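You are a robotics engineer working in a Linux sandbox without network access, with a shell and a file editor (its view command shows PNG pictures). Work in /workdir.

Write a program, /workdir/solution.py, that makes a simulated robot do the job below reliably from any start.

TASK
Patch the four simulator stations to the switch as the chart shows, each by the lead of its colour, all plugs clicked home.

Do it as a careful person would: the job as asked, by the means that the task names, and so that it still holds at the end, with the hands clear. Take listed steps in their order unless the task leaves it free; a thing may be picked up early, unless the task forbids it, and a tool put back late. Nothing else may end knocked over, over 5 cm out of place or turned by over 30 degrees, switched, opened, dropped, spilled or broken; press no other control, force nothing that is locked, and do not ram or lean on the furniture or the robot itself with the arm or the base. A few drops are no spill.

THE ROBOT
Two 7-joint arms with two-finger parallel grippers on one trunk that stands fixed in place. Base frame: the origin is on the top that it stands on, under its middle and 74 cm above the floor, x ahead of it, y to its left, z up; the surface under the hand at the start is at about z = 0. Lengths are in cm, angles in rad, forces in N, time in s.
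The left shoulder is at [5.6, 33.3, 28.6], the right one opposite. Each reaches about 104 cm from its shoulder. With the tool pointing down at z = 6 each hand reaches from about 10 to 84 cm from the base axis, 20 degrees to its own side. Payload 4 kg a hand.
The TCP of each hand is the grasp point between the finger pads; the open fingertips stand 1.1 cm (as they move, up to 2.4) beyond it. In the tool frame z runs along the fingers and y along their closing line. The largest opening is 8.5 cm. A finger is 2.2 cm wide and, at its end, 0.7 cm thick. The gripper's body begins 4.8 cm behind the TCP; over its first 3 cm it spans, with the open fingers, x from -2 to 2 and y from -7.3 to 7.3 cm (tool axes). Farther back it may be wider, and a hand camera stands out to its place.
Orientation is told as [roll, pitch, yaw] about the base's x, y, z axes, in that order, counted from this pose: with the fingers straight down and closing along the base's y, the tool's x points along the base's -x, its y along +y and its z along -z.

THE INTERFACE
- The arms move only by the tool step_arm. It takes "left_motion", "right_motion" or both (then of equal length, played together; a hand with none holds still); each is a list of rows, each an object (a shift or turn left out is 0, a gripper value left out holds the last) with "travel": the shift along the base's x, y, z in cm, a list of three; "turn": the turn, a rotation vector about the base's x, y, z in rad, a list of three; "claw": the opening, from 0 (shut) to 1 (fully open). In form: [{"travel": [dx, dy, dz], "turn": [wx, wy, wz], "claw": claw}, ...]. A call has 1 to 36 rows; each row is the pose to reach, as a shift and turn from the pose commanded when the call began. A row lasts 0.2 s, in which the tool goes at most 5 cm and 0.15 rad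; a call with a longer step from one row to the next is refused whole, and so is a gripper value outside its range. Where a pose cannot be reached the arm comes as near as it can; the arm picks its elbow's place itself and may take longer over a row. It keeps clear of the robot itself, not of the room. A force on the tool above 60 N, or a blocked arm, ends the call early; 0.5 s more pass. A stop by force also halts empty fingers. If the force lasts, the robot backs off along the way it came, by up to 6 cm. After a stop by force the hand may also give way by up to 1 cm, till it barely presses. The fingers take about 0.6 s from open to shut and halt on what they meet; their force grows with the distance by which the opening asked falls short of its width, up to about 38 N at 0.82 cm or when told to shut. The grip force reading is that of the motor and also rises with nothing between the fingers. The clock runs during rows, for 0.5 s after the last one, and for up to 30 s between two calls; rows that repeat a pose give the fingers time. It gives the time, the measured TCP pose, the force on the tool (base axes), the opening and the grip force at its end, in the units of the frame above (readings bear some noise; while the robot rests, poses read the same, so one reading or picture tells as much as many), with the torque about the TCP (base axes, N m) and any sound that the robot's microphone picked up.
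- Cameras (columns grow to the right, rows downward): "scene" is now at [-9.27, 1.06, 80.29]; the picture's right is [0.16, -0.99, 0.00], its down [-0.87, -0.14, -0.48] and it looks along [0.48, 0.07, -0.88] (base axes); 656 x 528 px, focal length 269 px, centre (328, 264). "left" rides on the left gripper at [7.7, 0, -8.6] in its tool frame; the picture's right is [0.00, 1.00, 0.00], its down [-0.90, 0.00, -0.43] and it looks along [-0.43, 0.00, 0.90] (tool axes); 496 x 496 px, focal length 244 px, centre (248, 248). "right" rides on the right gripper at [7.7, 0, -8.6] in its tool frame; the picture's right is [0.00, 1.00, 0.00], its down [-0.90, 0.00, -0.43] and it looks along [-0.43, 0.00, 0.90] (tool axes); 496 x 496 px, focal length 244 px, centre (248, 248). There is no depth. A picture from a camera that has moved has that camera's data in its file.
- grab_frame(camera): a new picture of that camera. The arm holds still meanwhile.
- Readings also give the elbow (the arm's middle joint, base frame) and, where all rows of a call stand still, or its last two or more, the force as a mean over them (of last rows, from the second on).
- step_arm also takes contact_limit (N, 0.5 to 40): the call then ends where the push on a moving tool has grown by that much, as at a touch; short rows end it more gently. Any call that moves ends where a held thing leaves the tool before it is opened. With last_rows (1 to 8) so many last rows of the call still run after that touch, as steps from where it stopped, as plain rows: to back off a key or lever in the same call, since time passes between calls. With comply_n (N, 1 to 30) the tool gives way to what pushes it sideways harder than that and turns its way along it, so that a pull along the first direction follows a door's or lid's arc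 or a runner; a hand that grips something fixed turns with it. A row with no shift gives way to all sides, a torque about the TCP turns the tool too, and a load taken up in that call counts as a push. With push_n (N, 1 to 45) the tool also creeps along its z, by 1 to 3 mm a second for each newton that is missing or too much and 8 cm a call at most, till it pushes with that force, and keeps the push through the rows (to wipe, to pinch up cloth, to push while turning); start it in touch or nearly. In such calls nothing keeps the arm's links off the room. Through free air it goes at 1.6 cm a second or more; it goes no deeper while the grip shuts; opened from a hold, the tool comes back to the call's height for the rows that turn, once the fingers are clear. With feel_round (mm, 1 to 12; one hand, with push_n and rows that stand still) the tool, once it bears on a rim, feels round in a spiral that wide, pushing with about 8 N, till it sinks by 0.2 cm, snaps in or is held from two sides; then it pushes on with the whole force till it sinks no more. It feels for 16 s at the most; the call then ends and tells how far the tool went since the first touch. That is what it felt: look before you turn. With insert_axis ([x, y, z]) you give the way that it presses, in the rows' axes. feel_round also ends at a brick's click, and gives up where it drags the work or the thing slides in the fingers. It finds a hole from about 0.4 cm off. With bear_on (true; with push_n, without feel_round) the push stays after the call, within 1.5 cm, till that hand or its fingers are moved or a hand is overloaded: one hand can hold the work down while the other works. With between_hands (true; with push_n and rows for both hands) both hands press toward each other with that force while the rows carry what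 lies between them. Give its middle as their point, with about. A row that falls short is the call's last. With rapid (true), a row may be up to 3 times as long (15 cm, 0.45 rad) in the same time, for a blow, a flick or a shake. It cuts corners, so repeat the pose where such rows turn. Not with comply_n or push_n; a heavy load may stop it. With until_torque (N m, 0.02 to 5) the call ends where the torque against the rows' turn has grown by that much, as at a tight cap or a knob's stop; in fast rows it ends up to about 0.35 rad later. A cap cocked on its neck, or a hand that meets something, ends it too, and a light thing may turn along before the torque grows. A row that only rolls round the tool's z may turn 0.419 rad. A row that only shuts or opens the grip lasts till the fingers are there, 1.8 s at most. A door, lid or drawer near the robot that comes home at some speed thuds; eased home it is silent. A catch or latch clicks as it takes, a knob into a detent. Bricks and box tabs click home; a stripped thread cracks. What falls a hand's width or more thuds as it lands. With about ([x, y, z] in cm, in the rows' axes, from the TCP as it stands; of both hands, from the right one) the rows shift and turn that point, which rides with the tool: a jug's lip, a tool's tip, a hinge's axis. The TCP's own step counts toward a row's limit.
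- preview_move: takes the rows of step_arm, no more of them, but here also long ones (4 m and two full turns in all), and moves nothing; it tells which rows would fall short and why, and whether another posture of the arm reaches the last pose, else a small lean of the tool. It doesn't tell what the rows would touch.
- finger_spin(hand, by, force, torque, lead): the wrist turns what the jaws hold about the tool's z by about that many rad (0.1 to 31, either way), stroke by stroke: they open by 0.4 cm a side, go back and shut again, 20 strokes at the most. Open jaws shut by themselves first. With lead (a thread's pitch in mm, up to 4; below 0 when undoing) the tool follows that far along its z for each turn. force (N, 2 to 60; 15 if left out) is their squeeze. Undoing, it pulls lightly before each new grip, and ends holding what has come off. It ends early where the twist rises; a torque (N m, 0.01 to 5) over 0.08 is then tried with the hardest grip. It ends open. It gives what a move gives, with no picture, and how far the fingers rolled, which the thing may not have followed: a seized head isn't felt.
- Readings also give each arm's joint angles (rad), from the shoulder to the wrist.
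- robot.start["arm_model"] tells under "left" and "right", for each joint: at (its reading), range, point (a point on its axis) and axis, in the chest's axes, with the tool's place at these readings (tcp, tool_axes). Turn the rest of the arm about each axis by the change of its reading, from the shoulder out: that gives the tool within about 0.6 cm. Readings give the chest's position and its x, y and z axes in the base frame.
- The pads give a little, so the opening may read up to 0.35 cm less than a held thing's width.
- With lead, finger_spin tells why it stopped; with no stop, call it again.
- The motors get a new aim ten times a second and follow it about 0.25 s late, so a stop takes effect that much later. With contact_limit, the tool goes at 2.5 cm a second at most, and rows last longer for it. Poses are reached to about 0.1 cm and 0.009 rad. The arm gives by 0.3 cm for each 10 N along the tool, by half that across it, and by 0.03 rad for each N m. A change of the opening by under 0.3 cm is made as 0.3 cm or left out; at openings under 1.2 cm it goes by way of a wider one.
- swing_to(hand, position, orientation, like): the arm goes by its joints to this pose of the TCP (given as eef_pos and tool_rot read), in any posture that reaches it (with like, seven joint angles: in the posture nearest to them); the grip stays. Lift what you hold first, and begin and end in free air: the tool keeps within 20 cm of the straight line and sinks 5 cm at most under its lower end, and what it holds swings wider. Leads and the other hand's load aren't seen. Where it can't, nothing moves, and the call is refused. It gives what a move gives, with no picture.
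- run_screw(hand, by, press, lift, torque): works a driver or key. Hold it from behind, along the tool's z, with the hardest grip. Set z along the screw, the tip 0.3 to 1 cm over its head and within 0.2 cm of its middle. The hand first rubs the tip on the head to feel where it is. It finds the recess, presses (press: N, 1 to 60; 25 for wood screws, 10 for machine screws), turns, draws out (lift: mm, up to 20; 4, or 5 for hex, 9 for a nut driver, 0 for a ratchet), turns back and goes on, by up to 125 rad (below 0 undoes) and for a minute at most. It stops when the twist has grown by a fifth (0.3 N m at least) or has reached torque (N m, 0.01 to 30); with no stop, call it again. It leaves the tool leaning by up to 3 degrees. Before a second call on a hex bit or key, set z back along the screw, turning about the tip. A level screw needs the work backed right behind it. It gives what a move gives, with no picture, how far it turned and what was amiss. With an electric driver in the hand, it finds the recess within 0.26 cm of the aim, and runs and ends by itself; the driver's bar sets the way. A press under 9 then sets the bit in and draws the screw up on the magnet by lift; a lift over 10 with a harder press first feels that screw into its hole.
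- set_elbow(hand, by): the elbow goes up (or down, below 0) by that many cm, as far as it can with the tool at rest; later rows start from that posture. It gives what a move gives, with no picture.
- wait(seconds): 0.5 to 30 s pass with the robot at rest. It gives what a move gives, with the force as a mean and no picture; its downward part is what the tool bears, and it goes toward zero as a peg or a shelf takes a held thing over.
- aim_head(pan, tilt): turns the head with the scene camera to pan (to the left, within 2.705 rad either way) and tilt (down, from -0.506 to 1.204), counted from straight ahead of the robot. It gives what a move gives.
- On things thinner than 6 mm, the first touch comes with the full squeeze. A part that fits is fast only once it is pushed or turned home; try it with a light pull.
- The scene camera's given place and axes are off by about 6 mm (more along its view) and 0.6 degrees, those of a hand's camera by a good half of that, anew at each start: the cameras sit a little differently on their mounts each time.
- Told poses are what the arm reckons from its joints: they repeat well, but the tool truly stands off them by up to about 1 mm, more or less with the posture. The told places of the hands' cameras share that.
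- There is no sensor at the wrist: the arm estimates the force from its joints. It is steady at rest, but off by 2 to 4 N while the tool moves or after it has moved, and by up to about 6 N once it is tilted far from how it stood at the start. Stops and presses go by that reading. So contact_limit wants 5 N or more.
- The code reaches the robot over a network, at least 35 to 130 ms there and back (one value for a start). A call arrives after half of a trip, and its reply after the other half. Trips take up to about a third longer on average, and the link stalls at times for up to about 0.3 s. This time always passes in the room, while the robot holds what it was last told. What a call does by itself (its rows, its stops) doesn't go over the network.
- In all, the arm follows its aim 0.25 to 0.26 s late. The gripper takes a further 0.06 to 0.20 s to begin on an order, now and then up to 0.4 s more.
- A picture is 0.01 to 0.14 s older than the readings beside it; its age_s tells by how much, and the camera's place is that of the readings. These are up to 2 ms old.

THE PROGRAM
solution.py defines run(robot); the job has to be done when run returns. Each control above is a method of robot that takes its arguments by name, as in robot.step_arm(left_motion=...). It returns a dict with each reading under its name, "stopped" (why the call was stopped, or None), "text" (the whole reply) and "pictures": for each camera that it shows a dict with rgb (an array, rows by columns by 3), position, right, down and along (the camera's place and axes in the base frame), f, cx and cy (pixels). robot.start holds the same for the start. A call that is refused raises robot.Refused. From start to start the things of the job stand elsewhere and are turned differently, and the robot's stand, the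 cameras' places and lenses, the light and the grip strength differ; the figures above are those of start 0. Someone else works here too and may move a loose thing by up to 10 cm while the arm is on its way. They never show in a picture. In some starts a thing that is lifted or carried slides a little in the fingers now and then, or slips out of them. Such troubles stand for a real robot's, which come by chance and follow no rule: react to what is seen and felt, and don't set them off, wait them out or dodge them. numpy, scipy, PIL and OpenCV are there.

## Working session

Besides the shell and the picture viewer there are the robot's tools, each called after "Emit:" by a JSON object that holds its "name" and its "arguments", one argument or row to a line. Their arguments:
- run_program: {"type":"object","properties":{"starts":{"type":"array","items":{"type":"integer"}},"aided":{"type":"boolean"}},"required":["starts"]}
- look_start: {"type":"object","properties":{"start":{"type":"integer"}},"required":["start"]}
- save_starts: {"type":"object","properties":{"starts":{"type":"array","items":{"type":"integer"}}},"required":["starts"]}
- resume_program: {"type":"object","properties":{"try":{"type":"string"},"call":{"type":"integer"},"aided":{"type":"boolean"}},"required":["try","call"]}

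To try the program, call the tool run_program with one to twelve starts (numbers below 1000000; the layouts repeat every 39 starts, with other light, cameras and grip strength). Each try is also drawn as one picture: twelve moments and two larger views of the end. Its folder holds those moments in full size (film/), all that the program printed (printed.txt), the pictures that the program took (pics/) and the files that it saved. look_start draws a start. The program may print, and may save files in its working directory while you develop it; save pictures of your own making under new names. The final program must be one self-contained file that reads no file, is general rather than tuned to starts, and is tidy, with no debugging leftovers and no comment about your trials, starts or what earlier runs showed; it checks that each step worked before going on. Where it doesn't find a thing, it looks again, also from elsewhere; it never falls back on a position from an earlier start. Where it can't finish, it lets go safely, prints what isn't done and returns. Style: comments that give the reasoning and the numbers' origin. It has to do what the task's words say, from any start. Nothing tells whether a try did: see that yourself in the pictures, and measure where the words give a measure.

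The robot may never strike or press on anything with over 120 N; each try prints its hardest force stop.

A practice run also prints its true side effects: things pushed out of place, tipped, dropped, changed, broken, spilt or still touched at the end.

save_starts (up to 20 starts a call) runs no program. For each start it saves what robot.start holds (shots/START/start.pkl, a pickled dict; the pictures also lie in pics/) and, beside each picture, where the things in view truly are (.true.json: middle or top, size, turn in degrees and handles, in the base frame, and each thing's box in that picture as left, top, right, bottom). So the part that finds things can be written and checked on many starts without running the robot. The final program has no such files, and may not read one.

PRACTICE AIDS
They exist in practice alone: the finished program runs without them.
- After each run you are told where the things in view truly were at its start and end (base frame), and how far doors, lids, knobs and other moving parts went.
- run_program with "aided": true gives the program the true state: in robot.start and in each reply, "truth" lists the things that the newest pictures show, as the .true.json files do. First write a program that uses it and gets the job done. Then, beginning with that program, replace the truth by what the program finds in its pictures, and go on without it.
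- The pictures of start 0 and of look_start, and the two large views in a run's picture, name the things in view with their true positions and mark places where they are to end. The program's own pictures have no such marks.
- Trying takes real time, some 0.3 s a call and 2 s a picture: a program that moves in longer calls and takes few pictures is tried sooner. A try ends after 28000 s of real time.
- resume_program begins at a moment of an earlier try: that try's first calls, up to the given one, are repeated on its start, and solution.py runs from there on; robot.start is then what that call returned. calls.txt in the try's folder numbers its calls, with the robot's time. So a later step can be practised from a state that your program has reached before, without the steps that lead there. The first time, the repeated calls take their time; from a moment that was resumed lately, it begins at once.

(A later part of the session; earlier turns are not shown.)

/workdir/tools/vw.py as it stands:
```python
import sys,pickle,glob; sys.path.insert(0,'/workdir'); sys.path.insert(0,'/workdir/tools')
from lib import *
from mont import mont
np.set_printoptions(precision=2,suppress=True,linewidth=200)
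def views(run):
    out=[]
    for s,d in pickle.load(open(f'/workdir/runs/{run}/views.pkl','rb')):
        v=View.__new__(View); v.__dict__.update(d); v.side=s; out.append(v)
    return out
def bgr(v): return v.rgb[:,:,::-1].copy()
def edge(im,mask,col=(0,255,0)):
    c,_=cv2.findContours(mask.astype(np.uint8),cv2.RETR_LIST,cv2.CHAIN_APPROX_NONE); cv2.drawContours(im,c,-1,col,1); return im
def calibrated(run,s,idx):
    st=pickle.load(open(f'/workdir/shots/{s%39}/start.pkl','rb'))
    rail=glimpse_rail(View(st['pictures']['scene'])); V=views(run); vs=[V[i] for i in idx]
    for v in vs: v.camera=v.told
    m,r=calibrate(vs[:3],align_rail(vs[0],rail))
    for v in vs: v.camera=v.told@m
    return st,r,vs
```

Emit:
{"name": "resume_program", "arguments": {
  "try": "018_start17",
  "call": 64,
  "aided": true
}}

```text
start 17: the program ran to its end; ended at 140 s after 13 calls; force stops 0; side effects: net rail is still touched; net lead red b is still touched; picture: runs/021_start17/film.png
truly, at the start (base frame, cm): red patch lead middle [22.7, 26.6, 0.3]; red network plug middle [20.5, 13.1, 0.7], turned 179.0 degrees; red network plug middle [24.7, 13.0, 0.7], turned 180.0 degrees; yellow patch lead middle [20.1, -12.2, 0.3]; yellow network plug middle [20.5, 1.4, 0.7], turned -7.0 degrees; yellow network plug middle [24.6, 0.7, 0.7], turned -15.0 degrees; green patch lead middle [19.8, 38.2, 0.3]; green network plug middle [12.7, 26.5, 0.7], turned 153.0 degrees; green network plug middle [16.5, 25.0, 0.7], turned 159.0 degrees; purple patch lead middle [14.0, -8.6, 0.3]; purple network plug middle [12.5, 5.2, 0.7], turned -1.0 degrees; purple network plug middle [16.5, 4.6, 0.7], turned -5.0 degrees; patch chart middle [51.6, 18.2, 13.3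], turned -86.0 degrees
truly, at the end (base frame, cm): red patch lead middle [29.5, 27.6, 4.8]; red network plug middle [31.6, 22.8, 6.8], turned 90.0 degrees; yellow patch lead middle [20.1, -12.2, 0.3]; yellow network plug middle [20.5, 1.4, 0.7], turned -7.0 degrees; yellow network plug middle [24.6, 0.7, 0.7], turned -15.0 degrees; green patch lead middle [19.8, 38.2, 0.3]; purple patch lead middle [14.0, -8.6, 0.3]; purple network plug middle [12.5, 5.2, 0.7], turned -1.0 degrees; purple network plug middle [16.5, 4.6, 0.7], turned -5.0 degrees; patch chart middle [51.6, 18.2, 13.3], turned -86.0 degrees
   T [('red', [31.5, 22.8, 8.4], 90.0, 1)]
feel w 1.39 F [-0.5 -0.3 -0.6] ght hand): it sank and bears again, or i [29.27 22.72  8.59] ['touch: [-0.13, -0.01, -0.51]']
    rot [ 0.   -0.06 -0.  ] shift [ 0.   -0.01 -1.25]
   T [('red', [31.6, 22.8, 7.3], 90.0, 4)]
down0.30 w 1.39 F [-1.4 -1.9  3.1]  [29.26 22.72  8.59] []
    rot [ 0.01 -0.06 -0.01] shift [-0.01 -0.01 -1.25]
down0.60 w 1.39 F [-2.1 -3.3  7.6]  [29.25 22.72  8.58] []
    rot [ 0.01 -0.06 -0.01] shift [-0.02 -0.01 -1.26]
down0.90 w 1.39 F [-1.2 -2.2 10.8]  [29.24 22.71  8.56] []
    rot [ 0.01 -0.07 -0.01] shift [-0.03 -0.02 -1.28]
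down1.20 w 1.39 F [-2.  -3.9 15.4]  [29.23 22.71  8.55] []
    rot [ 0.01 -0.07 -0.01] shift [-0.04 -0.02 -1.29]
down1.50 w 1.39 F [-2.3 -3.  18.2]  [29.22 22.69  8.54] []
    rot [ 0.01 -0.08 -0.01] shift [-0.05 -0.04 -1.3 ]
down1.80 w 1.39 F [-1.6 -3.7 22. ]  [29.21 22.69  8.54] []
    rot [ 0.02 -0.08 -0.01] shift [-0.06 -0.04 -1.3 ]
down2.10 w 1.39 F [-2.1 -3.2 26.2]  [29.21 22.68  8.52] []
    rot [ 0.02 -0.08 -0.01] shift [-0.06 -0.05 -1.32]
down2.40 w 1.39 F [-1.3 -3.6 30.3]  [29.22 22.69  8.46] []
    rot [ 0.02 -0.09 -0.01] shift [-0.05 -0.04 -1.38]
down2.70 w 1.39 F [-1.2  0.  26.3]  [29.29 22.71  7.91] ['heard: snap']
    rot [ 0.02 -0.09 -0.01] shift [ 0.02 -0.02 -1.93]
   T [('red', [31.6, 22.8, 6.8], 90.0, 3)]
```

```bash
cd /workdir; ls runs | tail -18 | tr '\n' ' '; python tools/att.py $(ls runs | grep ^018 | tr '\n' ',' | sed 's/,$//') 14 | cut -c1-130
```

```text
016_start2 016_start3 017_start3 018_start0 018_start1 018_start10 018_start13 018_start17 018_start31 018_start4 018_start5 018_start6 018_start7 018_start8 018_start9 019_start17 020_start17 021_start17 == 018_start0 [41.69, 10.86]
  59 v11 red (-8,13) h-95 p-0 r90 T0 r-62 p5R w1.40 >p5F OK look-REFUSED
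 137 v20 red (-12,13,z1.6) h-156 p-23 r31 T22 r54/0.38 p2F w1.40 OK
 184 v27 yel (-7,-3) h87 p-5 r-0 T2 r54 p6F MET
 216 v32 yel (-11,-3) h93 p0 r-0 T0 r46/0.13 p6F w1.40 OK
 278 v39 yel (-6,-1) h104 p-0 r-0 T0 r38/-0.41 p0F w1.31 >p0R OK
 347 v46 gre (-16,13) h-80 p-0 r0 T0 r-54 p4F w1.40 OK
 410 v53 gre (-21,13) h-151 p-0 r90 T0 r46 p7L w1.31 OK
 477 v60 pur (-10,4) h119 p-0 r-0 T0 r46 p1F w1.29 CLASS
 523 v65 pur (-14,3) h122 p-0 r90 T0 r38 p1R w1.29 est(0.2,0.1,0.4) press_boot-short withdraw-touch
 598 v72 pur (-5,17) h-7 p0 r90 T-1 r80 spot(-15,7) w1.40 laid
 657 v77 pur (-7,8) h-91 p-0 r90 T0 r-54/0.13 p1R w1.40 CLASS
 693 v82 pur (-15,7) h-62 p0 r0 T-2 r-48/-0.13 p1F w1.40 CLASS
 719 v87 pur (-15,7) h-61 p-0 r0 T-2 r80 spot(-18,3) w1.40 laid
 771 v92 pur (-18,3) h-60 p0 r0 T-2 r54 p8R w1.40 CLASS
== 018_start1 [41.75, 21.06]
  65 v11 red (-8,25) h-80 p-0 r0 T0 l24 p5F
  88 v14 red (-8,25) h-80 p0 r-0 T0 l24 p2B w1.41 OK
 151 v21 red (-12,25) h-81 p-0 r0 T0 l24 p5F w1.41 OK
 202 v28 yel (-8,16) h89 p0 r-0 T0 r54 p6F
 230 v31 yel (-8,16) h88 p-0 r-0 T0 r54 p6F w1.41 OK
 279 v38 yel (-13,16) h116 p-0 r90 T0 r38 p0R w1.28 OK
 335 v44 gre (-9,24) h-123 p-0 r0 T0 l62 p7F
 374 v47 gre (-9,24) h-121 p-0 r90 T0 l46/0.26 p7L w1.44 >p7F OK
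 441 v54 gre (-24,25) h156 p0 r90 T0 l38 p4L w1.41 CLASS
 485 v59 gre (-24,25) h157 p0 r0 T0 r38 p4F
 507 v62 gre (-24,25) h155 p-0 r-0 T0 r46 p4F w1.41 OK
 556 v69 pur (-14,0) h116 p-0 r-0 T0 r38 p8F w1.41 OK
 607 v76 pur (-18,-2) h151 p-0 r90 T0 r38 p1R PREVIEW
 628 v79 pur (-18,-2) h151 p-0 r90 T0 r30 p1R w1.28 plug_in-touch
== 018_start10 [36.62, 11.13]
  62 v12 red (-8,9) h-93 p-0 r-0 T0 r70 p2F w1.40 OK
 121 v19 red (-13,10) h-117 p-0 r90 T0 r-54 p5R w1.27 est(0.0,-0.2,0.8) OK
 193 v27 yel (-8,-0) h102 p-0 r-0 T0 l46/-0.13 p6F
 222 v30 yel (-8,-0) h103 p-0 r0 T0 l46/-0.13 p6F NOWAY
 245 v33 yel (-8,-0) h103 p-0 r0 T0 l-48/-0.13 p6F w1.44 OK
 302 v40 yel (-13,-2) h128 p-0 r-0 T0 r30/-0.13 p0F
 333 v43 yel (-13,-2) h128 p-0 r-0 T0 r30/-0.13 p0F w1.33 >p0R OK withdraw-touch withdraw-touch
 405 v50 gre (-19,9) h-91 p-0 r0 T0 r62 p4F w1.40 OK
 465 v57 gre (-23,9) h-147 p-0 r90 T0 r38 p7L w1.33 OK
 534 v64 pur (-22,-7) h97 p-0 r-0 T0 l62 p8F
 563 v67 pur (-22,-7) h97 p-0 r-0 T0 l-54/0.13 p8F w1.40 OK
 627 v74 pur (-12,-10) h151 p-0 r0 T0 r70 p1F
 654 v77 pur (-12,-10) h151 p-0 r0 T0 r70 p1F w1.40 est(0.0,-0.0,0.3) press_boot-short withdraw-short
 727 v86 pur (-0,21,z7.9) h72 p-90 r-103 T89 r38 p1F w1.40 OK
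== 018_start13 [31.67, 15.89]
  66 v11 red (-10,13) h-95 p-0 r0 T0 r70 p2F w1.40 OK
 120 v18 red (-5,13) h-100 p-6 r90 T0 r80/0.41 spot(-12,15) w1.32 laid
 164 v23 red (-11,15) h-131 p-0 r90 T0 l46 p5R
 191 v26 red (-11,15) h-131 p-0 r90 T0 l46 p5R w1.32 OK
 246 v33 yel (-9,1) h91 p-0 r90 T0 l38 p6R PREVIEW
 289 v36 yel (-9,1) h91 p-0 r90 T0 l46 p6R w1.40 >p6F OK
 340 v43 yel (-15,1) h117 p-0 r90 T0 l46 p0R w1.27 OK
 407 v50 gre (-17,15) h-113 p-0 r0 T0 r62 p4F
 435 v53 gre (-21,17) h-118 p-0 r0 T0 r62/-0.13 p4F w1.49 ASKEW
 467 v58 gre (-17,14) h-112 p-0 r0 T0 r70 p4F w1.40 OK
 513 v64 gre (-21,17) h-151 p-0 r90 T0 r46 p7L w1.32 OK
 571 v71 pur (-24,7) h-165 p-0 r90 T0 r30 p1R w1.40 >p1F OK
 634 v82 pur (-24,4) h-148 p0 r-0 T0 r30 p8F w1.40 OK
     OUT red
== 018_start17 [31.53, 15.93]
  68 v11 red (-7,14) h-88 p-0 r90 T0 r-62/0.13 p2R w1.45 CLASS
  99 v16 red (-7,14) h-90 p-0 r0 T0 r70 p2F w1.39 est(0.2,0.0,0.3) pressed press_boot-short withdraw-short
 161 v23 red (0,23,z7.3) h-135 p-90 r47 T? r48 spot(-15,19) w1.32 POP#87 laid
 199 v28 red (-16,19,z1.5) h-138 p-27 r-4 T26 r46 p5F w1.32 >p5R OK
 248 v35 red (-14,10) h-128 p0 r90 T0 r-54 p2R w1.29 OK
 308 v42 yel (-7,-0) h69 p-6 r0 T0 l38 p6F
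 336 v45 yel (-7,-0) h75 p-0 r7 T0 l46/-0.13 p6F w1.45 OK
 380 v52 yel (-12,1) h123 p-0 r90 T0 l-54 p0R w1.32 est(0.3,-0.2,0.9) push_home-touch
 463 v59 yel (-13,2) h100 p0 r-0 T0 l30 p0B NOWAY
 486 v62 yel (-13,2) h100 p0 r-0 T0 l80 spot(-11,8) w1.29 laid
 528 v67 yel (-12,8) h90 p0 r-0 T0 l30 p0B NOWAY
 552 v70 yel (-12,8) h91 p0 r-0 T0 l24 p0B NOWAY
 575 v73 yel (-12,8) h91 p0 r-0 T0 l80 spot(-15,12) w1.32 laid
 615 v78 yel (-15,12) h93 p-0 r90 T0 l38 p0R w1.32 OK
== 018_start31 [41.66, 45.97]
  70 v12 red (-7,46) h-81 p-0 r90 T0 l-62 p5R w1.39 CLASS
 109 v17 red (-11,46) h-82 p-0 r-0 T0 l30 p2B w1.39 OK
 180 v24 red (-5,45) h-94 p-0 r90 T0 r118/0.41 spot(-11,38)
 235 v28 red (-5,45) h-94 p0 r0 T0 r118/0.41 spot(-15,38)
 285 v32 red (-5,45) h-94 p-0 r90 T0 l62/0.41 spot(-11,38) w1.45 laid
 331 v37 red (-12,38) h-103 p-0 r0 T0 l30 p5B w1.28 >p5R OK
 417 v44 yel (-11,29) h83 p-0 r0 T0 l30 p6B w1.39 OK
 508 v50 yel (-6,29,z1.1) h30 p2 r2 T5 l46/0.41 p0F w1.36 plug_in-touch
 592 v55 yel (-6,30) h16 p7 r0 T0 l70/0.40 p0F PREVIEW
 620 v57 yel (-6,30) h15 p7 r0 T0 l100 spot(-11,38) MOVED 0.56/0.55
 664 v61 yel (-6,30) h16 p0 r0 T0 l100 spot(-11,38) MOVED 0.52/0.51
 697 v65 yel (-6,30) h16 p0 r0 T0 l70/0.41 p0F PREVIEW
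 730 v67 yel (-6,30) h15 p6 r0 T0 l70/0.41 p0F PREVIEW
 770 v69 yel (-6,30) h16 p7 r0 T0 l118/-0.25 spot(-11,38) MOVED 1.00/1.00
== 018_start4 [36.67, 10.92]
  67 v11 red (-8,13) h-83 p-0 r90 T0 r-62 p2R w1.40 >p2F OK
 124 v18 red (-13,13) h-128 p-0 r0 T0 l46 p5F
 148 v21 red (-13,13) h-127 p0 r-0 T0 l46 p5F w1.33 >p5R OK
 204 v28 yel (-8,-7) h-83 p-40 r5 T0 l46 p6F w1.40 est(0.2,0.1,0.1) NOCLICK
 263 v35 yel (1,-2,z7.0) h-19 p13 r10 T-13 l-54/0.18 p6F w1.33 >p6L est(-0.2,-0.0,1.0) est(-0.2,0.0,0.9) NOCLICK
 343 v43 yel (-11,-4) h80 p-6 r90 T0 l80 spot(-18,-0) w1.40 laid
 383 v48 yel (-19,-0) h117 p-0 r-0 T0 l46 p6F w1.40 est(-0.2,0.1,0.2) press_boot-short withdraw-short
 450 v55 yel (-1,-2,z8.5) h158 p-79 r-21 T86 l38 p6F w1.40 est(0.3,-0.2,1.1) est(0.0,-0.6,1.1) NOCLICK
 530 v63 yel (2,1,z7.1) h-8 p7 r-8 T-7 l80/-0.13 spot(-8,14) MET withdraw-touch
 563 v68 yel (2,-3,z7.0) h134 p-3 r24 T1 l62/0.41 spot(-15,-0) w1.43 laid
 608 v73 yel (-15,-0) h-168 p-5 r20 T3 l46/0.29 p6F w1.40 OK
 656 v80 yel (-5,-5,z14.2) h41 p-16 r65 T? l54/-0.39 p0L MOVED 0.67/0.64
 684 v84 gre (-18,17) h-87 p-1 r5 T0 r70/-0.13 p4F
 716 v87 gre (-18,17) h-87 p0 r90 T0 r-62/-0.13 p7R w1.43 CLASS
== 018_start5 [36.64, 10.93]
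  55 v11 red (-8,17) h-105 p-0 r0 T0 r70 p2F w1.40 OK
 115 v18 red (-13,18) h-135 p-0 r90 T0 l46 p5R
 144 v21 red (-13,19) h-136 p-0 r90 T0 l46 p5R w1.27 OK
 197 v28 yel (-7,4) h75 p-0 r90 T0 l38 p6L w1.40 >p6F OK
 268 v35 yel (-13,6) h100 p0 r-0 T0 l30 p0B w1.40 OK POP#153
 336 v42 gre (-17,20) h-111 p-0 r-0 T0 l24 p4F NOWAY look-NOWAY+
== 018_start6 [36.72, 10.93]
  64 v11 red (-8,18) h-85 p-1 r3 T0 r-62 p2F w1.41 OK
 121 v18 red (-14,15) h-116 p0 r90 T0 l46 p5R
 142 v20 red (-14,15) h-116 p-12 r90 T0 l46/-0.13 p5R w1.32 OK
 198 v27 yel (-8,-2) h69 p-0 r90 T0 l46 p6L w1.41 CLASS
 242 v32 yel (-7,-3) h68 p-0 r0 T0 l38 p6F w1.41 OK
 290 v39 yel (-12,-1) h117 p-0 r0 T0 r30 p0F
 328 v42 yel (-12,-1) h117 p-3 r-7 T0 r30/-0.12 p0F w1.32 >p0R OK
 393 v49 gre (-20,15) h-149 p-0 r-0 T0 r54 p4F w1.41 OK
 449 v56 gre (-21,19) h-162 p-0 r-0 T0 l46 p7F
 477 v59 gre (-21,19) h-163 p-0 r90 T0 l46 p7L w1.41 >p7F OK
 535 v66 pur (-15,9) h80 p0 r90 T0 l-54 p8L w1.41 >p8F SLIP
 599 v73 pur (-16,9) h47 p6 r90 T0 l38 p8L MET
 635 v78 pur (-14,6) h109 p-0 r0 T2 l80 spot(-11,10) w1.47 laid
 676 v83 pur (-11,10) h102 p-6 r-0 T6 l38 p8F w1.41 est(0.1,0.0,-0.1) press_boot-short withdraw-short
== 018_start7 [36.54, 10.97]
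  86 v15 red (-8,17) h-95 p-0 r0 T0 r70 p2F w1.40 OK
 150 v22 red (-13,18) h-134 p-0 r90 T0 l46 p5R
 179 v25 red (-13,18) h-135 p-0 r-0 T0 l46 p5F w1.30 >p5R OK
 235 v32 yel (-7,-5) h102 p-0 r90 T1 l-54/-0.13 p6L MET
 307 v37 yel (-11,-5) h99 p-0 r0 T0 l46 p6F w1.40 OK
 370 v44 yel (-7,-4) h110 p-0 r-0 T0 l-54/-0.26 p0R w1.48 ASKEW
 445 v61 yel (-14,23) h59 p-0 r-0 T8 r30 p0F
 466 v63 yel (-15,23,z1.2) h59 p-5 r-1 T8 r30 p0F w1.40 est(0.0,-0.8,1.2) est(0.1,-0.6,0.2) NOCLICK
 563 v71 yel (1,28,z3.2) h106 p-62 r49 T66 r48/-0.19 spot(-15,17) w1.33 laid
 611 v76 yel (-15,17) h-161 p-0 r90 T0 r46 p0R w1.30 OK look-REFUSED+
 680 v89 gre (-18,22) h-95 p-0 r90 T0 r70 p4F MET look-REFUSED+
 737 v104 pur (-12,2) h114 p-0 r-0 T0 r38 p1F w1.40 OK
 796 v111 pur (-23,6) h-166 p-0 r90 T0 r30 p8L w1.33 OK look-REFUSED+
 873 v126 gre (-20,21) h-80 p-0 r90 T0 r70/-0.26 p4F REFUSED look-REFUSED
== 018_start8 [41.69, 16.02]
  72 v12 red (-6,19) h-94 p-0 r0 T0 r70/0.13 p5F w1.49 ASKEW
 121 v17 red (-11,19) h-94 p0 r-0 T0 l24 p5F
 154 v20 red (-11,19) h-91 p-5 r0 T0 l38 p5F w1.39 OK
 213 v27 red (-6,13) h-107 p-6 r90 T0 l70/0.26 p2L PREVIEW
 234 v30 red (-6,13) h-106 p-8 r90 T0 r-54/0.40 p2R
 258 v33 red (-6,13) h-110 p-0 r90 T0 r80/0.26 spot(-11,19) w1.39 laid
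 304 v38 red (-12,19,z1.3) h-177 p-26 r2 T23 r38 p2F w1.39 OK
 352 v45 yel (-8,3) h92 p-0 r0 T0 r62 p6F w1.39 OK
 404 v52 yel (-12,3) h116 p-3 r27 T-1 r38/-0.13 p0F w1.92 ASKEW
 446 v57 yel (-12,3) h118 p-3 r28 T0 r30/-0.13 p0F w1.92 ASKEW
 489 v62 yel (-12,3) h118 p-4 r28 T0 r80/0.41 spot(-18,5) w1.37 laid
 528 v67 yel (-18,5) h137 p-0 r0 T3 r38 p0F w1.32 CLASS
 562 v72 yel (-19,5) h135 p-5 r-3 T3 r30 p0F w1.32 >p0R OK withdraw-touch withdraw-touch POP#278
 630 v79 gre (-16,17) h-72 p0 r0 T0 r-62 p4F w1.39 OK
== 018_start9 [41.55, 16.22]
  56 v11 red (-6,20) h-95 p0 r0 T0 r-62/0.41 p5F w1.52 ASKEW
  86 v16 red (-10,20) h-95 p0 r0 T0 l24 p5F
 117 v19 red (-10,20) h-94 p-0 r0 T0 l24 p5F w1.40 OK
 173 v26 red (-5,16) h-108 p-9 r90 T2 l100/0.25 spot(-11,19) w1.44 laid
 217 v31 red (-12,19,z1.2) h-180 p-20 r-0 T21 l30 p2B w1.44 est(-0.0,-0.1,0.2) pressed OK plug_in-short withdraw-touch POP#131
 279 v38 yel (-8,12) h71 p0 r-0 T0 r54 p6F
 305 v41 yel (-8,12) h70 p0 r-0 T0 r54 p6F MET
 337 v46 yel (-8,12) h70 p0 r-0 T0 r46 p6F MET
 373 v51 yel (-12,13) h70 p0 r-0 T0 r80 spot(-15,16) w1.40 laid
 409 v56 yel (-8,12) h74 p0 r-0 T0 r54 p6F MET
 445 v61 yel (-8,12) h74 p0 r-0 T0 r46 p6F MET
 482 v66 yel (-15,16) h87 p0 r0 T0 r80 spot(-15,23) w1.40 laid
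 521 v71 yel (-15,17) h79 p-0 r-0 T0 r54 p6F w1.40 OK
 573 v78 yel (-8,12) h76 p-0 r-0 T0 r38 p0F MET
```

```bash
cd /workdir; cat src/g_plug.py; cat tools/dev_log.py
```

```text
# ---------------------------------------------------------------- seeing the plugs

def _ring(x, radius):
    return [(x, radius * np.cos(a), radius * np.sin(a)) for a in np.arange(8) * np.pi / 4]


_CORNERS = np.array(list(product((-1, 1), repeat=3)))
# Convex parts of a plug, as points in its frame; the boot's edges are rounded by 2 mm.
BOOT = np.vstack([_CORNERS * (BOOT_HALF - 0.17 * (1 - keep)) for keep in np.eye(3)])
RELIEF = np.array(_ring(-BOOT_HALF[0], 0.52) + _ring(-BOOT_HALF[0] - RELIEF_LENGTH, 0.27))
STUB = np.array(_ring(-BOOT_HALF[0], CORD_RADIUS) + _ring(-BOOT_HALF[0] - 2.0, CORD_RADIUS))
NOSE = _CORNERS * [NOSE_LENGTH / 2, 0.65, 0.4] + (BOOT_HALF[0] + NOSE_LENGTH / 2) * X
COLOURED = 0.12                 # a lead's strength is 0.3 to 0.9, the bench's under 0.05
FREE = np.array([2.0, 2.0, 2.0, 1.0, 1.0, 1.0])         # how far a fit may stray from its guess

Sighting = namedtuple("Sighting", "pose misfit unfilled")


def _inside(view, points, pixels):
    """How far each pixel lies inside the outline of a convex part, in pixels."""
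    outline = view.project(points)
    outline = outline[cv2.convexHull(outline.astype(np.float32), returnPoints=False)[:, 0]]
    edges = np.roll(outline, -1, 0) - outline
    normals = unit(np.c_[-edges[:, 1], edges[:, 0]] + 1e-9)
    return (pixels @ normals.T - (outline * normals).sum(1)).min(1)


def _covered(view, plug, pixels):
    """How far each pixel would have the plug's colour; seen from the front, the nose hides some of it."""
    depth = np.max([_inside(view, placed(plug, part), pixels) for part in (BOOT, RELIEF, STUB)], 0)
    if (view.camera[:3, 3] - plug[:3, 3]) @ plug[:3, 0] > BOOT_HALF[0]:
        depth = np.minimum(depth, -_inside(view, placed(plug, NOSE), pixels))
    return 0.5 + 0.5 * np.tanh(depth / max(1.0, view.scale_at(plug[:3, 3]) / 12))


def _evidence(view, colour, plug):
    """Pixels round the plug, how far each has its colour, and their weights; None if it is mostly hidden."""
    scale = view.scale_at(plug[:3, 3])
    stride = int(scale / 12) + 1
    outline = view.project(placed(plug, np.vstack([BOOT, RELIEF])))
    low, high = np.int_(outline.min(0) - 0.9 * scale), np.int_(outline.max(0) + 0.9 * scale)
    size = np.array(view.rgb.shape[1::-1])
    if (low < -0.9 * scale).any() or (high > size + 0.9 * scale).any():
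        return None
    low, high = np.maximum(low, 0), np.minimum(high, size)
    pixels = np.mgrid[low[0]:high[0]:stride, low[1]:high[1]:stride].reshape(2, -1).T
    at = pixels[:, 1], pixels[:, 0]
    strength = view.colours[colour][at]
    own = strength > COLOURED
    others = np.any([image[at] > COLOURED for name, image in view.colours.items() if name != colour], 0)
    known = (view.unhidden[at] > 0) & ~others
    if known[_covered(view, plug, pixels) > 0.5].mean() < 0.5:
        return None
    full = 0.85 * np.percentile(strength[own], 60) if own.any() else 1.0
    return pixels, np.minimum(strength / full, 1), (known | own) * stride / 12


def fit_plug(views, colour, guess, leeway=FREE, rounds=2):
    """The pose whose outline best fills the colour in the views; None if no view shows the place.

    The misfit is the worst view's share of the outline that is unfilled or spills over.
    A cord behind the plug also spills over, so the unfilled share is given by itself, too.
    """
    plug = guess

    def misfit(change):
        moved = nudged(guess, change)
        errors = [weights * (_covered(view, moved, pixels) - filled) for view, pixels, filled, weights in seen]
        return np.r_[np.concatenate(errors), 0.15 * change / leeway]

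    change = np.zeros(6)
    for _ in range(rounds):
        seen = [(view, *found) for view in views for found in [_evidence(view, colour, plug)] if found]
        if not seen:
            return None
        change = least_squares(misfit, change + 1e-3, x_scale=0.2, max_nfev=14, ftol=1e-3).x
        plug = nudged(guess, change)
    shares = []
    for view, pixels, filled, weights in seen:
        covered = _covered(view, plug, pixels)
        near = _inside(view, placed(plug, BOOT), pixels) > -0.35 * view.scale_at(plug[:3, 3])
        errors = np.array([np.abs(covered - filled), np.maximum(covered - filled, 0)])
        shares.append(errors @ (weights * near) / (covered @ (weights * near) + 1e-6))
    return Sighting(plug, *np.max(shares, 0))


def _thick_places(views, colour, is_open):
    """Points where all views that can see them show the colour as thick as a boot, the likeliest first."""
    radii = [ndimage.distance_transform_edt(view.colours[colour] > COLOURED).astype(np.float32) for view in views]
    places = []
    for view, radius in zip(views, radii):
        smooth = ndimage.gaussian_filter(radius, 1.5)
        rows, columns = np.nonzero((smooth == ndimage.maximum_filter(smooth, 9)) & (radius > 2.9))
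        for pixel in zip(columns, rows):
            points = view.at_height(np.array(pixel), np.arange(0.3, min(view.camera[2, 3] - 8, 24), 0.15)[:, None])
            votes, voters = 0, 0
            for other, other_radius in zip(views, radii):
                depth = (points - other.camera[:3, 3]) @ other.camera[:3, 2]
                cm = other.sample(points[None], other_radius)[0] * depth / other.focal
                sees = (other.sample(points[None], other.unhidden)[0] > 0) & is_open(points, other.camera[:3, 3])
                votes = votes + sees * np.where((cm > 0.42) & (cm < 1.15), np.minimum(cm, 0.75), -1.0)
                voters = voters + sees
            votes = np.where(voters > 1, votes, 0)
            if len(points) and votes.max() > 1.0:
                places.append((votes.max(), points[votes > votes.max() - 0.03].mean(0)))
    kept = []
    for _, place in sorted(places, key=lambda item: -item[0]):
        if all(np.linalg.norm(place - other) > 1.2 for other in kept):
            kept.append(place)
    return kept


def _likely_noses(views, colour, place):
    """The nose's two likeliest directions: colour goes on behind the boot, and ends before it."""
    k = np.arange(300) + 0.5
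    rise = 1 - k / 150
    noses = np.c_[np.sqrt(1 - rise ** 2)[:, None] * np.c_[np.cos(2.39996 * k), np.sin(2.39996 * k)], rise]
    along, signs = np.array([(-2.6, 1), (-2.1, 1), (-1.6, 1), (0.9, 1), (1.9, -1), (2.4, -1)]).T
    points = place + noses[:, None] * along[:, None]
    scores = sum(np.minimum(view.sample(points, cv2.GaussianBlur(view.colours[colour], (0, 0), 1)), 0.3) @ signs
                 for view in views)
    best = noses[scores.argmax()]
    return best, noses[np.where(noses @ best < 0.7, scores, -np.inf).argmax()]


def find_plugs(views, colour, is_open):
    """The plugs of a colour that two or more views agree on, the surest first.

    is_open(points, eye) tells where a plug could be and be seen from the eye.
    """
    found = []
    for place in _thick_places(views, colour, is_open)[:6]:
        clear = [view for view in views if is_open(place[None], view.camera[:3, 3])[0]]
        guesses = [plug_pose(place, nose, unit(Z + 1e-3 * X - nose[2] * nose)) for nose in _likely_noses(clear, colour, place)]
        guesses = [pose(place, Rotation.from_matrix(guess[:3, :3]).as_matrix()) for guess in guesses]
        fits = [fit for guess in guesses for fit in [fit_plug(clear, colour, guess, rounds=1)] if fit]
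        if fits:
            best = min(fits, key=lambda fit: fit.misfit).pose
            fits = [fit_plug(clear, colour, best @ pose([0, 0, 0], turn(roll * X))) for roll in (0, np.pi / 4)]
            found += sorted(filter(None, fits), key=lambda fit: fit.misfit)[:1]
    kept = []
    for fit in sorted(found, key=lambda fit: fit.misfit):
        if fit.misfit < 0.3 and all(np.linalg.norm(fit.pose[:3, 3] - other.pose[:3, 3]) > 1.1 for other in kept):
            kept.append(fit)
    return kept

# ---- development logging
import pickle, time, traceback, functools, builtins
_run = run
def run(robot):
    np.set_printoptions(precision=2, suppress=True, linewidth=220)
    LOG, TXT, JL, ST = [], [], [], dict(clock=0, truth=None, n=0)
    def say(*a): TXT.append('%6.1f #%d v%d ' % (ST['clock'], ST['n'], len(LOG)) + ' '.join(str(x) for x in a))
    G = globals()
    G['print'] = lambda *a: (say('PRINT', *a) if not hasattr(a[0], 'told') else None)
    class Spy:
        Refused = robot.Refused; start = robot.start
        def __getattr__(self, name):
            def call(**k):
                ST['n'] += 1
                r = getattr(robot, name)(**k)
                ST['clock'] = r.get('clock', ST['clock'])
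                if r.get('truth') and r.get('pictures'): ST['truth'] = r['truth']
                heard = [l for l in r['text'].split('\n') if 'heard' in l or 'first touch' in l]
                if r.get('stopped') or heard:
                    sides = [s for s in ('left', 'right') if s + '_motion' in k]
                    say('   ', name, {a: b for a, b in k.items() if 'motion' not in a and a not in ('position','orientation','like')}, r.get('stopped'), heard, ['F%s at%s w%.2f' % (np.array(r[s + '_force']), np.array(r[s + '_eef_pos']), r[s + '_gripper_width']) for s in sides])
                    if 'feel_round' in k and ST.get('P') and ST['P'].held is not None:
                        P = ST['P']; P.arm.read(r); say('    SEAT est', np.linalg.solve(P.arm.rail, P.arm.tool @ P.held)[:3, 3] - [0, PORT_OFFSETS[ST['port']], SEATED_HEIGHT])
                ST['text'] = r['text']; JL.append((ST['n'], name, {s: r.get(s + '_joint angles') for s in ('left', 'right')}))
                if name == 'preview_move' and 'short' in r['text']: say('PREVIEW', r['text'][:260])
                return r
            return call
    def truths(colour):
        return [(np.array(t['centre']), round(t['yaw']), t['tilt'], t['foot_top_z'][1]) for t in ST['truth'] or [] if t['name'] == colour + ' network plug']
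    def near(c, p): return sorted(truths(c), key=lambda t: np.linalg.norm(t[0] - p))[:1]
    def ps(P): return '%s nose%s roll%.0f' % (P[:3, 3], P[:3, 0], np.degrees(np.arctan2(P[2, 1], P[2, 2])))
    def hs(H): 
        G = np.linalg.inv(H); return 'tip%s lean%.1f' % (G[:3, 3] + FINGER_REACH * G[:3, 2], np.degrees(np.arctan2(-G[2, 2], G[0, 2])))
    def wrap(owner, name, show, before=None):
        if not isinstance(owner, dict) and not hasattr(owner, name): return
        f = getattr(owner, name) if not isinstance(owner, dict) else owner[name]
        def g(*a, **k):
            t = time.process_time()
            if before: before(*a)
            try: r = f(*a, **k)
            except Setback as e:
                if not hasattr(e, 'told'): say('SETBACK in', name, ':', e, [l for l in ST['text'].split('\n') if 'short' in l] if 'short' in str(e) else '', mis()); e.told = 1
                raise
            m = show(r, *a) if show else None
            if m: say(name, m, '(%.1fs)' % (time.process_time() - t))
            return r
        if isinstance(owner, dict): owner[name] = g
        else: setattr(owner, name, g)
    wrap(Arm, 'picture', lambda v, arm: LOG.append((arm.side, dict(rgb=v.rgb, told=v.told, camera=v.camera, focal=v.focal, centre=v.centre, tool=v.tool, opening=v.opening, truth=[t for t in ST['truth'] or [] if 'plug' in t['name']], note=None))))
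    wrap(G, 'fit_plug', lambda r, *a: ST.update(fit=r))
    def mis(): return 'mis %.2f/%.2f' % ST['fit'][1:] if ST.get('fit') else 'nofit'
    def cs(C):
        if not C: return 'none'
        r = C.route
        return '%s plug%s port %s lean %.0f roll %.2f cost %.1f %s way%s' % (C.arm.side, C.plug[:2, 3].round(), r.port, np.degrees(r.lean), r.frame[2, 1], C.cost, ps(r.goal) if r.port is None else r.goal[:2, 2].round(), r.way)
    wrap(Patcher, '__init__', lambda r, s, *a: ST.update(P=s))
    wrap(Patcher, 'survey', lambda r, s, arm: '%s %s' % (arm.side, arm.rail[:2, 3]))
    wrap(Patcher, 'study_chart', lambda r, *a: str(r))
    wrap(Patcher, 'look_for', lambda r, s, c, *a: '%s %s %s T%s' % (c, s.arm.side, [ps(p) for p in r[0]], [t for t in truths(c) if not 6.5 < t[0][2] < 6.95]))
    wrap(Patcher, 'way_to_port', lambda r, *a: cs(r) if len(a) == 3 else None); wrap(Patcher, 'way_to_spot', lambda r, *a: cs(r))
    wrap(Patcher, 'look_again', lambda r, s, c, *a: LOG[-1][1].update(note=('near', c, r)) or ps(r) + ' ' + mis())
    wrap(Patcher, 'grip', lambda r, s, c, *a: 'w %.2f %s' % (s.arm.opening, hs(s.held)))
    wrap(Patcher, 'onward_route', lambda r, *a: 'port %d seat%s run %s way%s' % (r.port, r.goal[:2, 2].round(), r.run_in, r.way))
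    wrap(Patcher, 'check_hold', lambda r, s, c, *a: LOG[-1][1].update(note=('held', c, s.arm.tool @ s.held)) or '%s %s at %s T%s' % (hs(s.held), mis(), placed(s.arm.tool @ s.held, [.65, 0, 0]), near(c, s.arm.tool[:3, 3])))
    wrap(Patcher, 'push_home', lambda r, s, c, R: 'DONE %s %d' % (c, R.port), lambda s, c, R: ST.update(port=R.port))
    wrap(Patcher, 'press_boot', lambda r, s, *a: 'heard [%s]' % s.arm.heard)
    wrap(Patcher, 'in_port', lambda r, s, c, p, v: '%s %d %s T%s' % (c, p, r and ('%s %.2f/%.2f' % (np.linalg.solve(s.arm.rail, r.pose)[:3, 3] - [0, PORT_OFFSETS[p], SEATED_HEIGHT], r.misfit, r.unfilled)), near(c, port_points(s.rail)[p])) if p in s.filled or (r and r.unfilled < .3) else None)
    wrap(Patcher, 'look_across', lambda r, s, arm, p, a: 'none' if not r else None)
    wrap(Patcher, 'withdraw', lambda r, s, arm: 'to %s' % arm.tool[:3, 3])
    wrap(Patcher, 'lay_down', lambda r, *a: 'laid')
    for name in G.get('EXTRA_WRAPS', []): wrap(Patcher, name, lambda r, *a: 'ok ' + str(r)[:150])
    for name in ('advance', 'let_go', 'plug_in'): wrap(Patcher, name, None)
    try: _run(Spy())
    except Exception: say('CRASH', traceback.format_exc()); builtins.print(TXT[-1][-600:])
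    finally:
        P = ST.get('P')
        say('END filled', sorted(P.filled) if P else None, 'setbacks', sum('SETBACK' in l for l in TXT)); builtins.print(TXT[-1])
        pickle.dump(JL, open('joints.pkl', 'wb'))
        open('log.txt', 'w').write('\n'.join(TXT) + '\n')
        pickle.dump(LOG, open('views.pkl', 'wb'))
```

```bash
cd /workdir; for s in 13 0; do grep -E "in_port|come out" runs/018_start$s/log.txt | head -24 | cut -c1-150; done; cat tools/sv.py
```

```text
 688.2 #317 v88 in_port purple 8 [-0.02  0.02  0.12] 0.10/0.08 T[(array([31.7, -8. ,  6.8]), 90, 2, 8.6)] (0.1s)
 688.2 #317 v88 in_port red 5 [-0.    0.01  0.3 ] 0.13/0.03 T[(array([31.7,  8.8,  6.8]), -90, 1, 8.6)] (0.1s)
 688.2 #317 v88 PRINT the red plug has come out of its port
 688.2 #317 v88 in_port yellow 6 [ 0.02 -0.01  0.18] 0.26/0.02 T[(array([31.7,  3.2,  6.8]), 90, 2, 8.7)] (0.1s)
 688.2 #317 v88 in_port green 7 [0.   0.   0.19] 0.28/0.22 T[(array([31.7, -2.4,  6.8]), -91, 1, 8.6)] (0.1s)
 691.7 #320 v89 in_port yellow 0 [ 0.01 -0.1   0.07] 0.11/0.06 T[(array([31.7, 29.6,  6.8]), -90, 2, 8.7)] (0.1s)
 691.7 #320 v89 in_port purple 1 [-0.01  0.02 -0.01] 0.17/0.02 T[(array([31.7, 26.2,  6.8]), 89, 1, 8.6)] (0.1s)
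 691.7 #320 v89 in_port red 2 [ 0.01 -0.08  0.04] 0.09/0.06 T[(array([31.7, 22.8,  6.8]), 90, 2, 8.7)] (0.1s)
 691.7 #320 v89 in_port green 4 [-0.    0.04  0.35] 0.23/0.09 T[(array([31.7, 16. ,  6.8]), 91, 1, 8.7)] (0.1s)
 691.7 #320 v89 PRINT the green plug has come out of its port
 698.0 #325 v91 in_port red 5 [0.01 0.03 0.3 ] 0.17/0.08 T[(array([31.7,  8.8,  6.8]), -90, 1, 8.6)] (0.1s)
 738.2 #351 v98 in_port green 4 [ 0.01 -0.1   0.71] 0.26/0.17 T[(array([31.7, 16. ,  6.8]), 91, 2, 8.7)] (0.1s)
 772.4 #370 v103 in_port green 4 [-0.02  0.    0.25] 0.30/0.09 T[(array([31.6, 16. ,  6.8]), 90, 2, 8.7)] (0.1s)
 799.1 #388 v108 in_port green 4 [-0.02 -0.03  0.17] 0.36/0.06 T[(array([31.7, 16. ,  6.9]), 90, 2, 8.8)] (0.1s)
1112.3 #551 v159 in_port yellow 0 [-0.   0.   0.1] 0.08/0.04 T[(array([31.7, 29.6,  6.8]), -90, 3, 8.7)] (0.1s)
1112.3 #551 v159 in_port purple 1 [-0.01  0.03 -0.09] 0.64/0.28 T[(array([31.7, 26.2,  6.9]), 90, 3, 8.8)] (0.0s)
1112.3 #551 v159 in_port red 2 [-0.    0.01  0.1 ] 0.11/0.04 T[(array([31.7, 22.8,  6.8]), 90, 1, 8.7)] (0.0s)
1121.5 #557 v161 in_port purple 8 [0.02 0.18 0.05] 0.10/0.08 T[(array([31.7, -8. ,  6.8]), 91, 1, 8.6)] (0.1s)
1121.5 #557 v161 in_port red 5 [-0.03  0.1   0.22] 0.22/0.13 T[(array([31.6,  8.8,  6.8]), -90, 2, 8.7)] (0.1s)
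1121.5 #557 v161 in_port yellow 6 [-0.   -0.1   0.45] 0.54/0.28 T[(array([31.7,  3.2,  6.8]), 90, 2, 8.7)] (0.1s)
1121.5 #557 v161 PRINT the yellow plug has come out of its port
1121.5 #557 v161 in_port green 7 [0.02 0.15 0.04] 0.19/0.18 T[(array([31.7, -2.3,  6.8]), -90, 2, 8.7)] (0.1s)
1124.7 #561 v163 in_port yellow 6 [-0.06 -0.47  1.05] 0.49/0.20 T[(array([31.7,  3.2,  6.8]), 90, 2, 8.7)] (0.2s)
1131.1 #566 v165 in_port yellow 6 [ 0.   -0.12  0.28] 0.44/0.27 T[(array([31.7,  3.2,  6.8]), 90, 2, 8.7)] (0.1s)
 885.2 #398 v108 in_port yellow 0 [0.01 0.02 0.24] 0.19/0.17 T[(array([41.7, 24.6,  6.8]), 90, 0, 8.7)] (0.1s)
 885.2 #398 v108 in_port purple 1 [-0.01  0.03  0.04] 0.12/0.03 T[(array([41.7, 21.2,  6.8]), -91, 2, 8.6)] (0.1s)
 885.2 #398 v108 in_port red 2 [ 0.01 -0.01 -0.03] 0.28/0.24 T[(array([41.7, 17.8,  6.8]), 90, 1, 8.6)] (0.1s)
 885.2 #398 v108 in_port green 4 [-0.    0.03  0.1 ] 0.10/0.04 T[(array([41.7, 11. ,  6.8]), 90, 1, 8.6)] (0.1s)
 891.8 #402 v110 in_port red 5 [-0.    0.03  0.06] 0.33/0.26 T[(array([41.7,  3.8,  6.8]), 90, 1, 8.6)] (0.1s)
 891.8 #402 v110 in_port yellow 6 [-0.01  0.13  0.04] 0.10/0.04 T[(array([41.7, -1.7,  6.8]), 90, 3, 8.7)] (0.1s)
 891.8 #402 v110 in_port green 7 [0.   0.06 0.11] 0.11/0.07 T[(array([41.7, -7.4,  6.8]), -91, 1, 8.6)] (0.1s)
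1041.4 #469 v129 in_port purple 8 [-0.01  0.09  0.05] 0.14/0.11 T[(array([ 41.7, -13. ,   6.8]), 91, 1, 8.7)] (0.1s)
1041.4 #469 v129 in_port red 5 [-0.02 -0.    0.72] 0.50/0.46 T[(array([41.7,  3.8,  6.8]), 90, 1, 8.6)] (0.1s)
1041.4 #469 v129 PRINT the red plug has come out of its port
1041.4 #469 v129 in_port yellow 6 [-0.03  0.09 -0.04] 0.29/0.23 T[(array([41.7, -1.8,  6.8]), 90, 2, 8.7)] (0.1s)
1041.4 #469 v129 in_port green 7 [-0.02  0.05  0.07] 0.19/0.17 T[(array([41.7, -7.4,  6.8]), -91, 1, 8.6)] (0.1s)
1048.5 #474 v131 in_port yellow 0 [ 0.   -0.02  0.12] 0.09/0.03 T[(array([41.7, 24.6,  6.8]), 90, 0, 8.7)] (0.1s)
1048.5 #474 v131 in_port purple 1 [-0.01 -0.09  0.14] 0.20/0.04 T[(array([41.7, 21.2,  6.8]), -91, 2, 8.7)] (0.1s)
1048.5 #474 v131 in_port red 2 [ 0.   -0.01  0.04] 0.27/0.23 T[(array([41.7, 17.8,  6.8]), 90, 1, 8.6)] (0.1s)
1048.5 #474 v131 in_port green 4 [0.   0.04 0.46] 0.14/0.13 T[(array([41.7, 11. ,  6.8]), 90, 1, 8.6)] (0.1s)
1048.5 #474 v131 PRINT the green plug has come out of its port
1174.0 #556 v166 in_port red 5 [ 0.03 -0.11  0.02] 0.32/0.11 T[(array([41.7,  3.8,  6.8]), 90, 1, 8.6)] (0.1s)
1218.0 #579 v174 in_port red 5 [-0.01  0.06 -0.13] 0.32/0.30 T[(array([41.7,  3.8,  6.8]), 90, 1, 8.6)] (0.1s)
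1264.9 #613 v188 in_port red 5 [ 0.02 -0.01  0.03] 0.15/0.13 T[(array([41.7,  3.8,  6.8]), 90, 1, 8.6)] (0.1s)
1310.5 #636 v196 in_port red 5 [-0.01  0.06 -0.18] 0.31/0.29 T[(array([41.7,  3.8,  6.8]), 90, 1, 8.6)] (0.1s)
1383.9 #690 v220 in_port green 4 [-0.02  0.05  0.16] 0.16/0.05 T[(array([41.7, 11. ,  6.8]), 90, 1, 8.6)] (0.1s)
1440.3 #718 v227 in_port green 4 [0.01 0.07 1.02] 0.23/0.05 T[(array([41.8, 11. ,  7.4]), 90, 2, 9.2)] (0.1s)
1488.2 #745 v234 in_port green 4 [0.01 0.07 0.91] 0.24/0.05 T[(array([41.8, 11. ,  7.3]), 90, 2, 9.2)] (0.1s)
# sv.py RUN 'idx list (1-based as in the log: vN = picture N)' cols scale [crop x0,y0,x1,y1]
from vw import *
ims=[]
cols=int(sys.argv[2]); k=float(sys.argv[3]); crop=eval(sys.argv[4]) if len(sys.argv)>4 else (0,0,496,496)
for item in sys.argv[1].split(';'):
    run,idx=item.split(':'); V=views(run)
    for i in eval('['+idx+']'):
        im=bgr(V[i-1 if i>0 else i])[crop[1]:crop[3],crop[0]:crop[2]]
        im=cv2.resize(im,None,fx=k,fy=k,interpolation=cv2.INTER_AREA if k<1 else cv2.INTER_CUBIC); cv2.putText(im,f'{run[9:]}:{i}',(3,14),0,.5,(0,0,255),2); ims.append(im)
mont(ims,cols,'/workdir/v/a.png')
```

```bash
cd /workdir/tools; python sv.py '018_start13:88,89;018_start9:40,41,42,43' 3 1
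```

```text
(no output)
```

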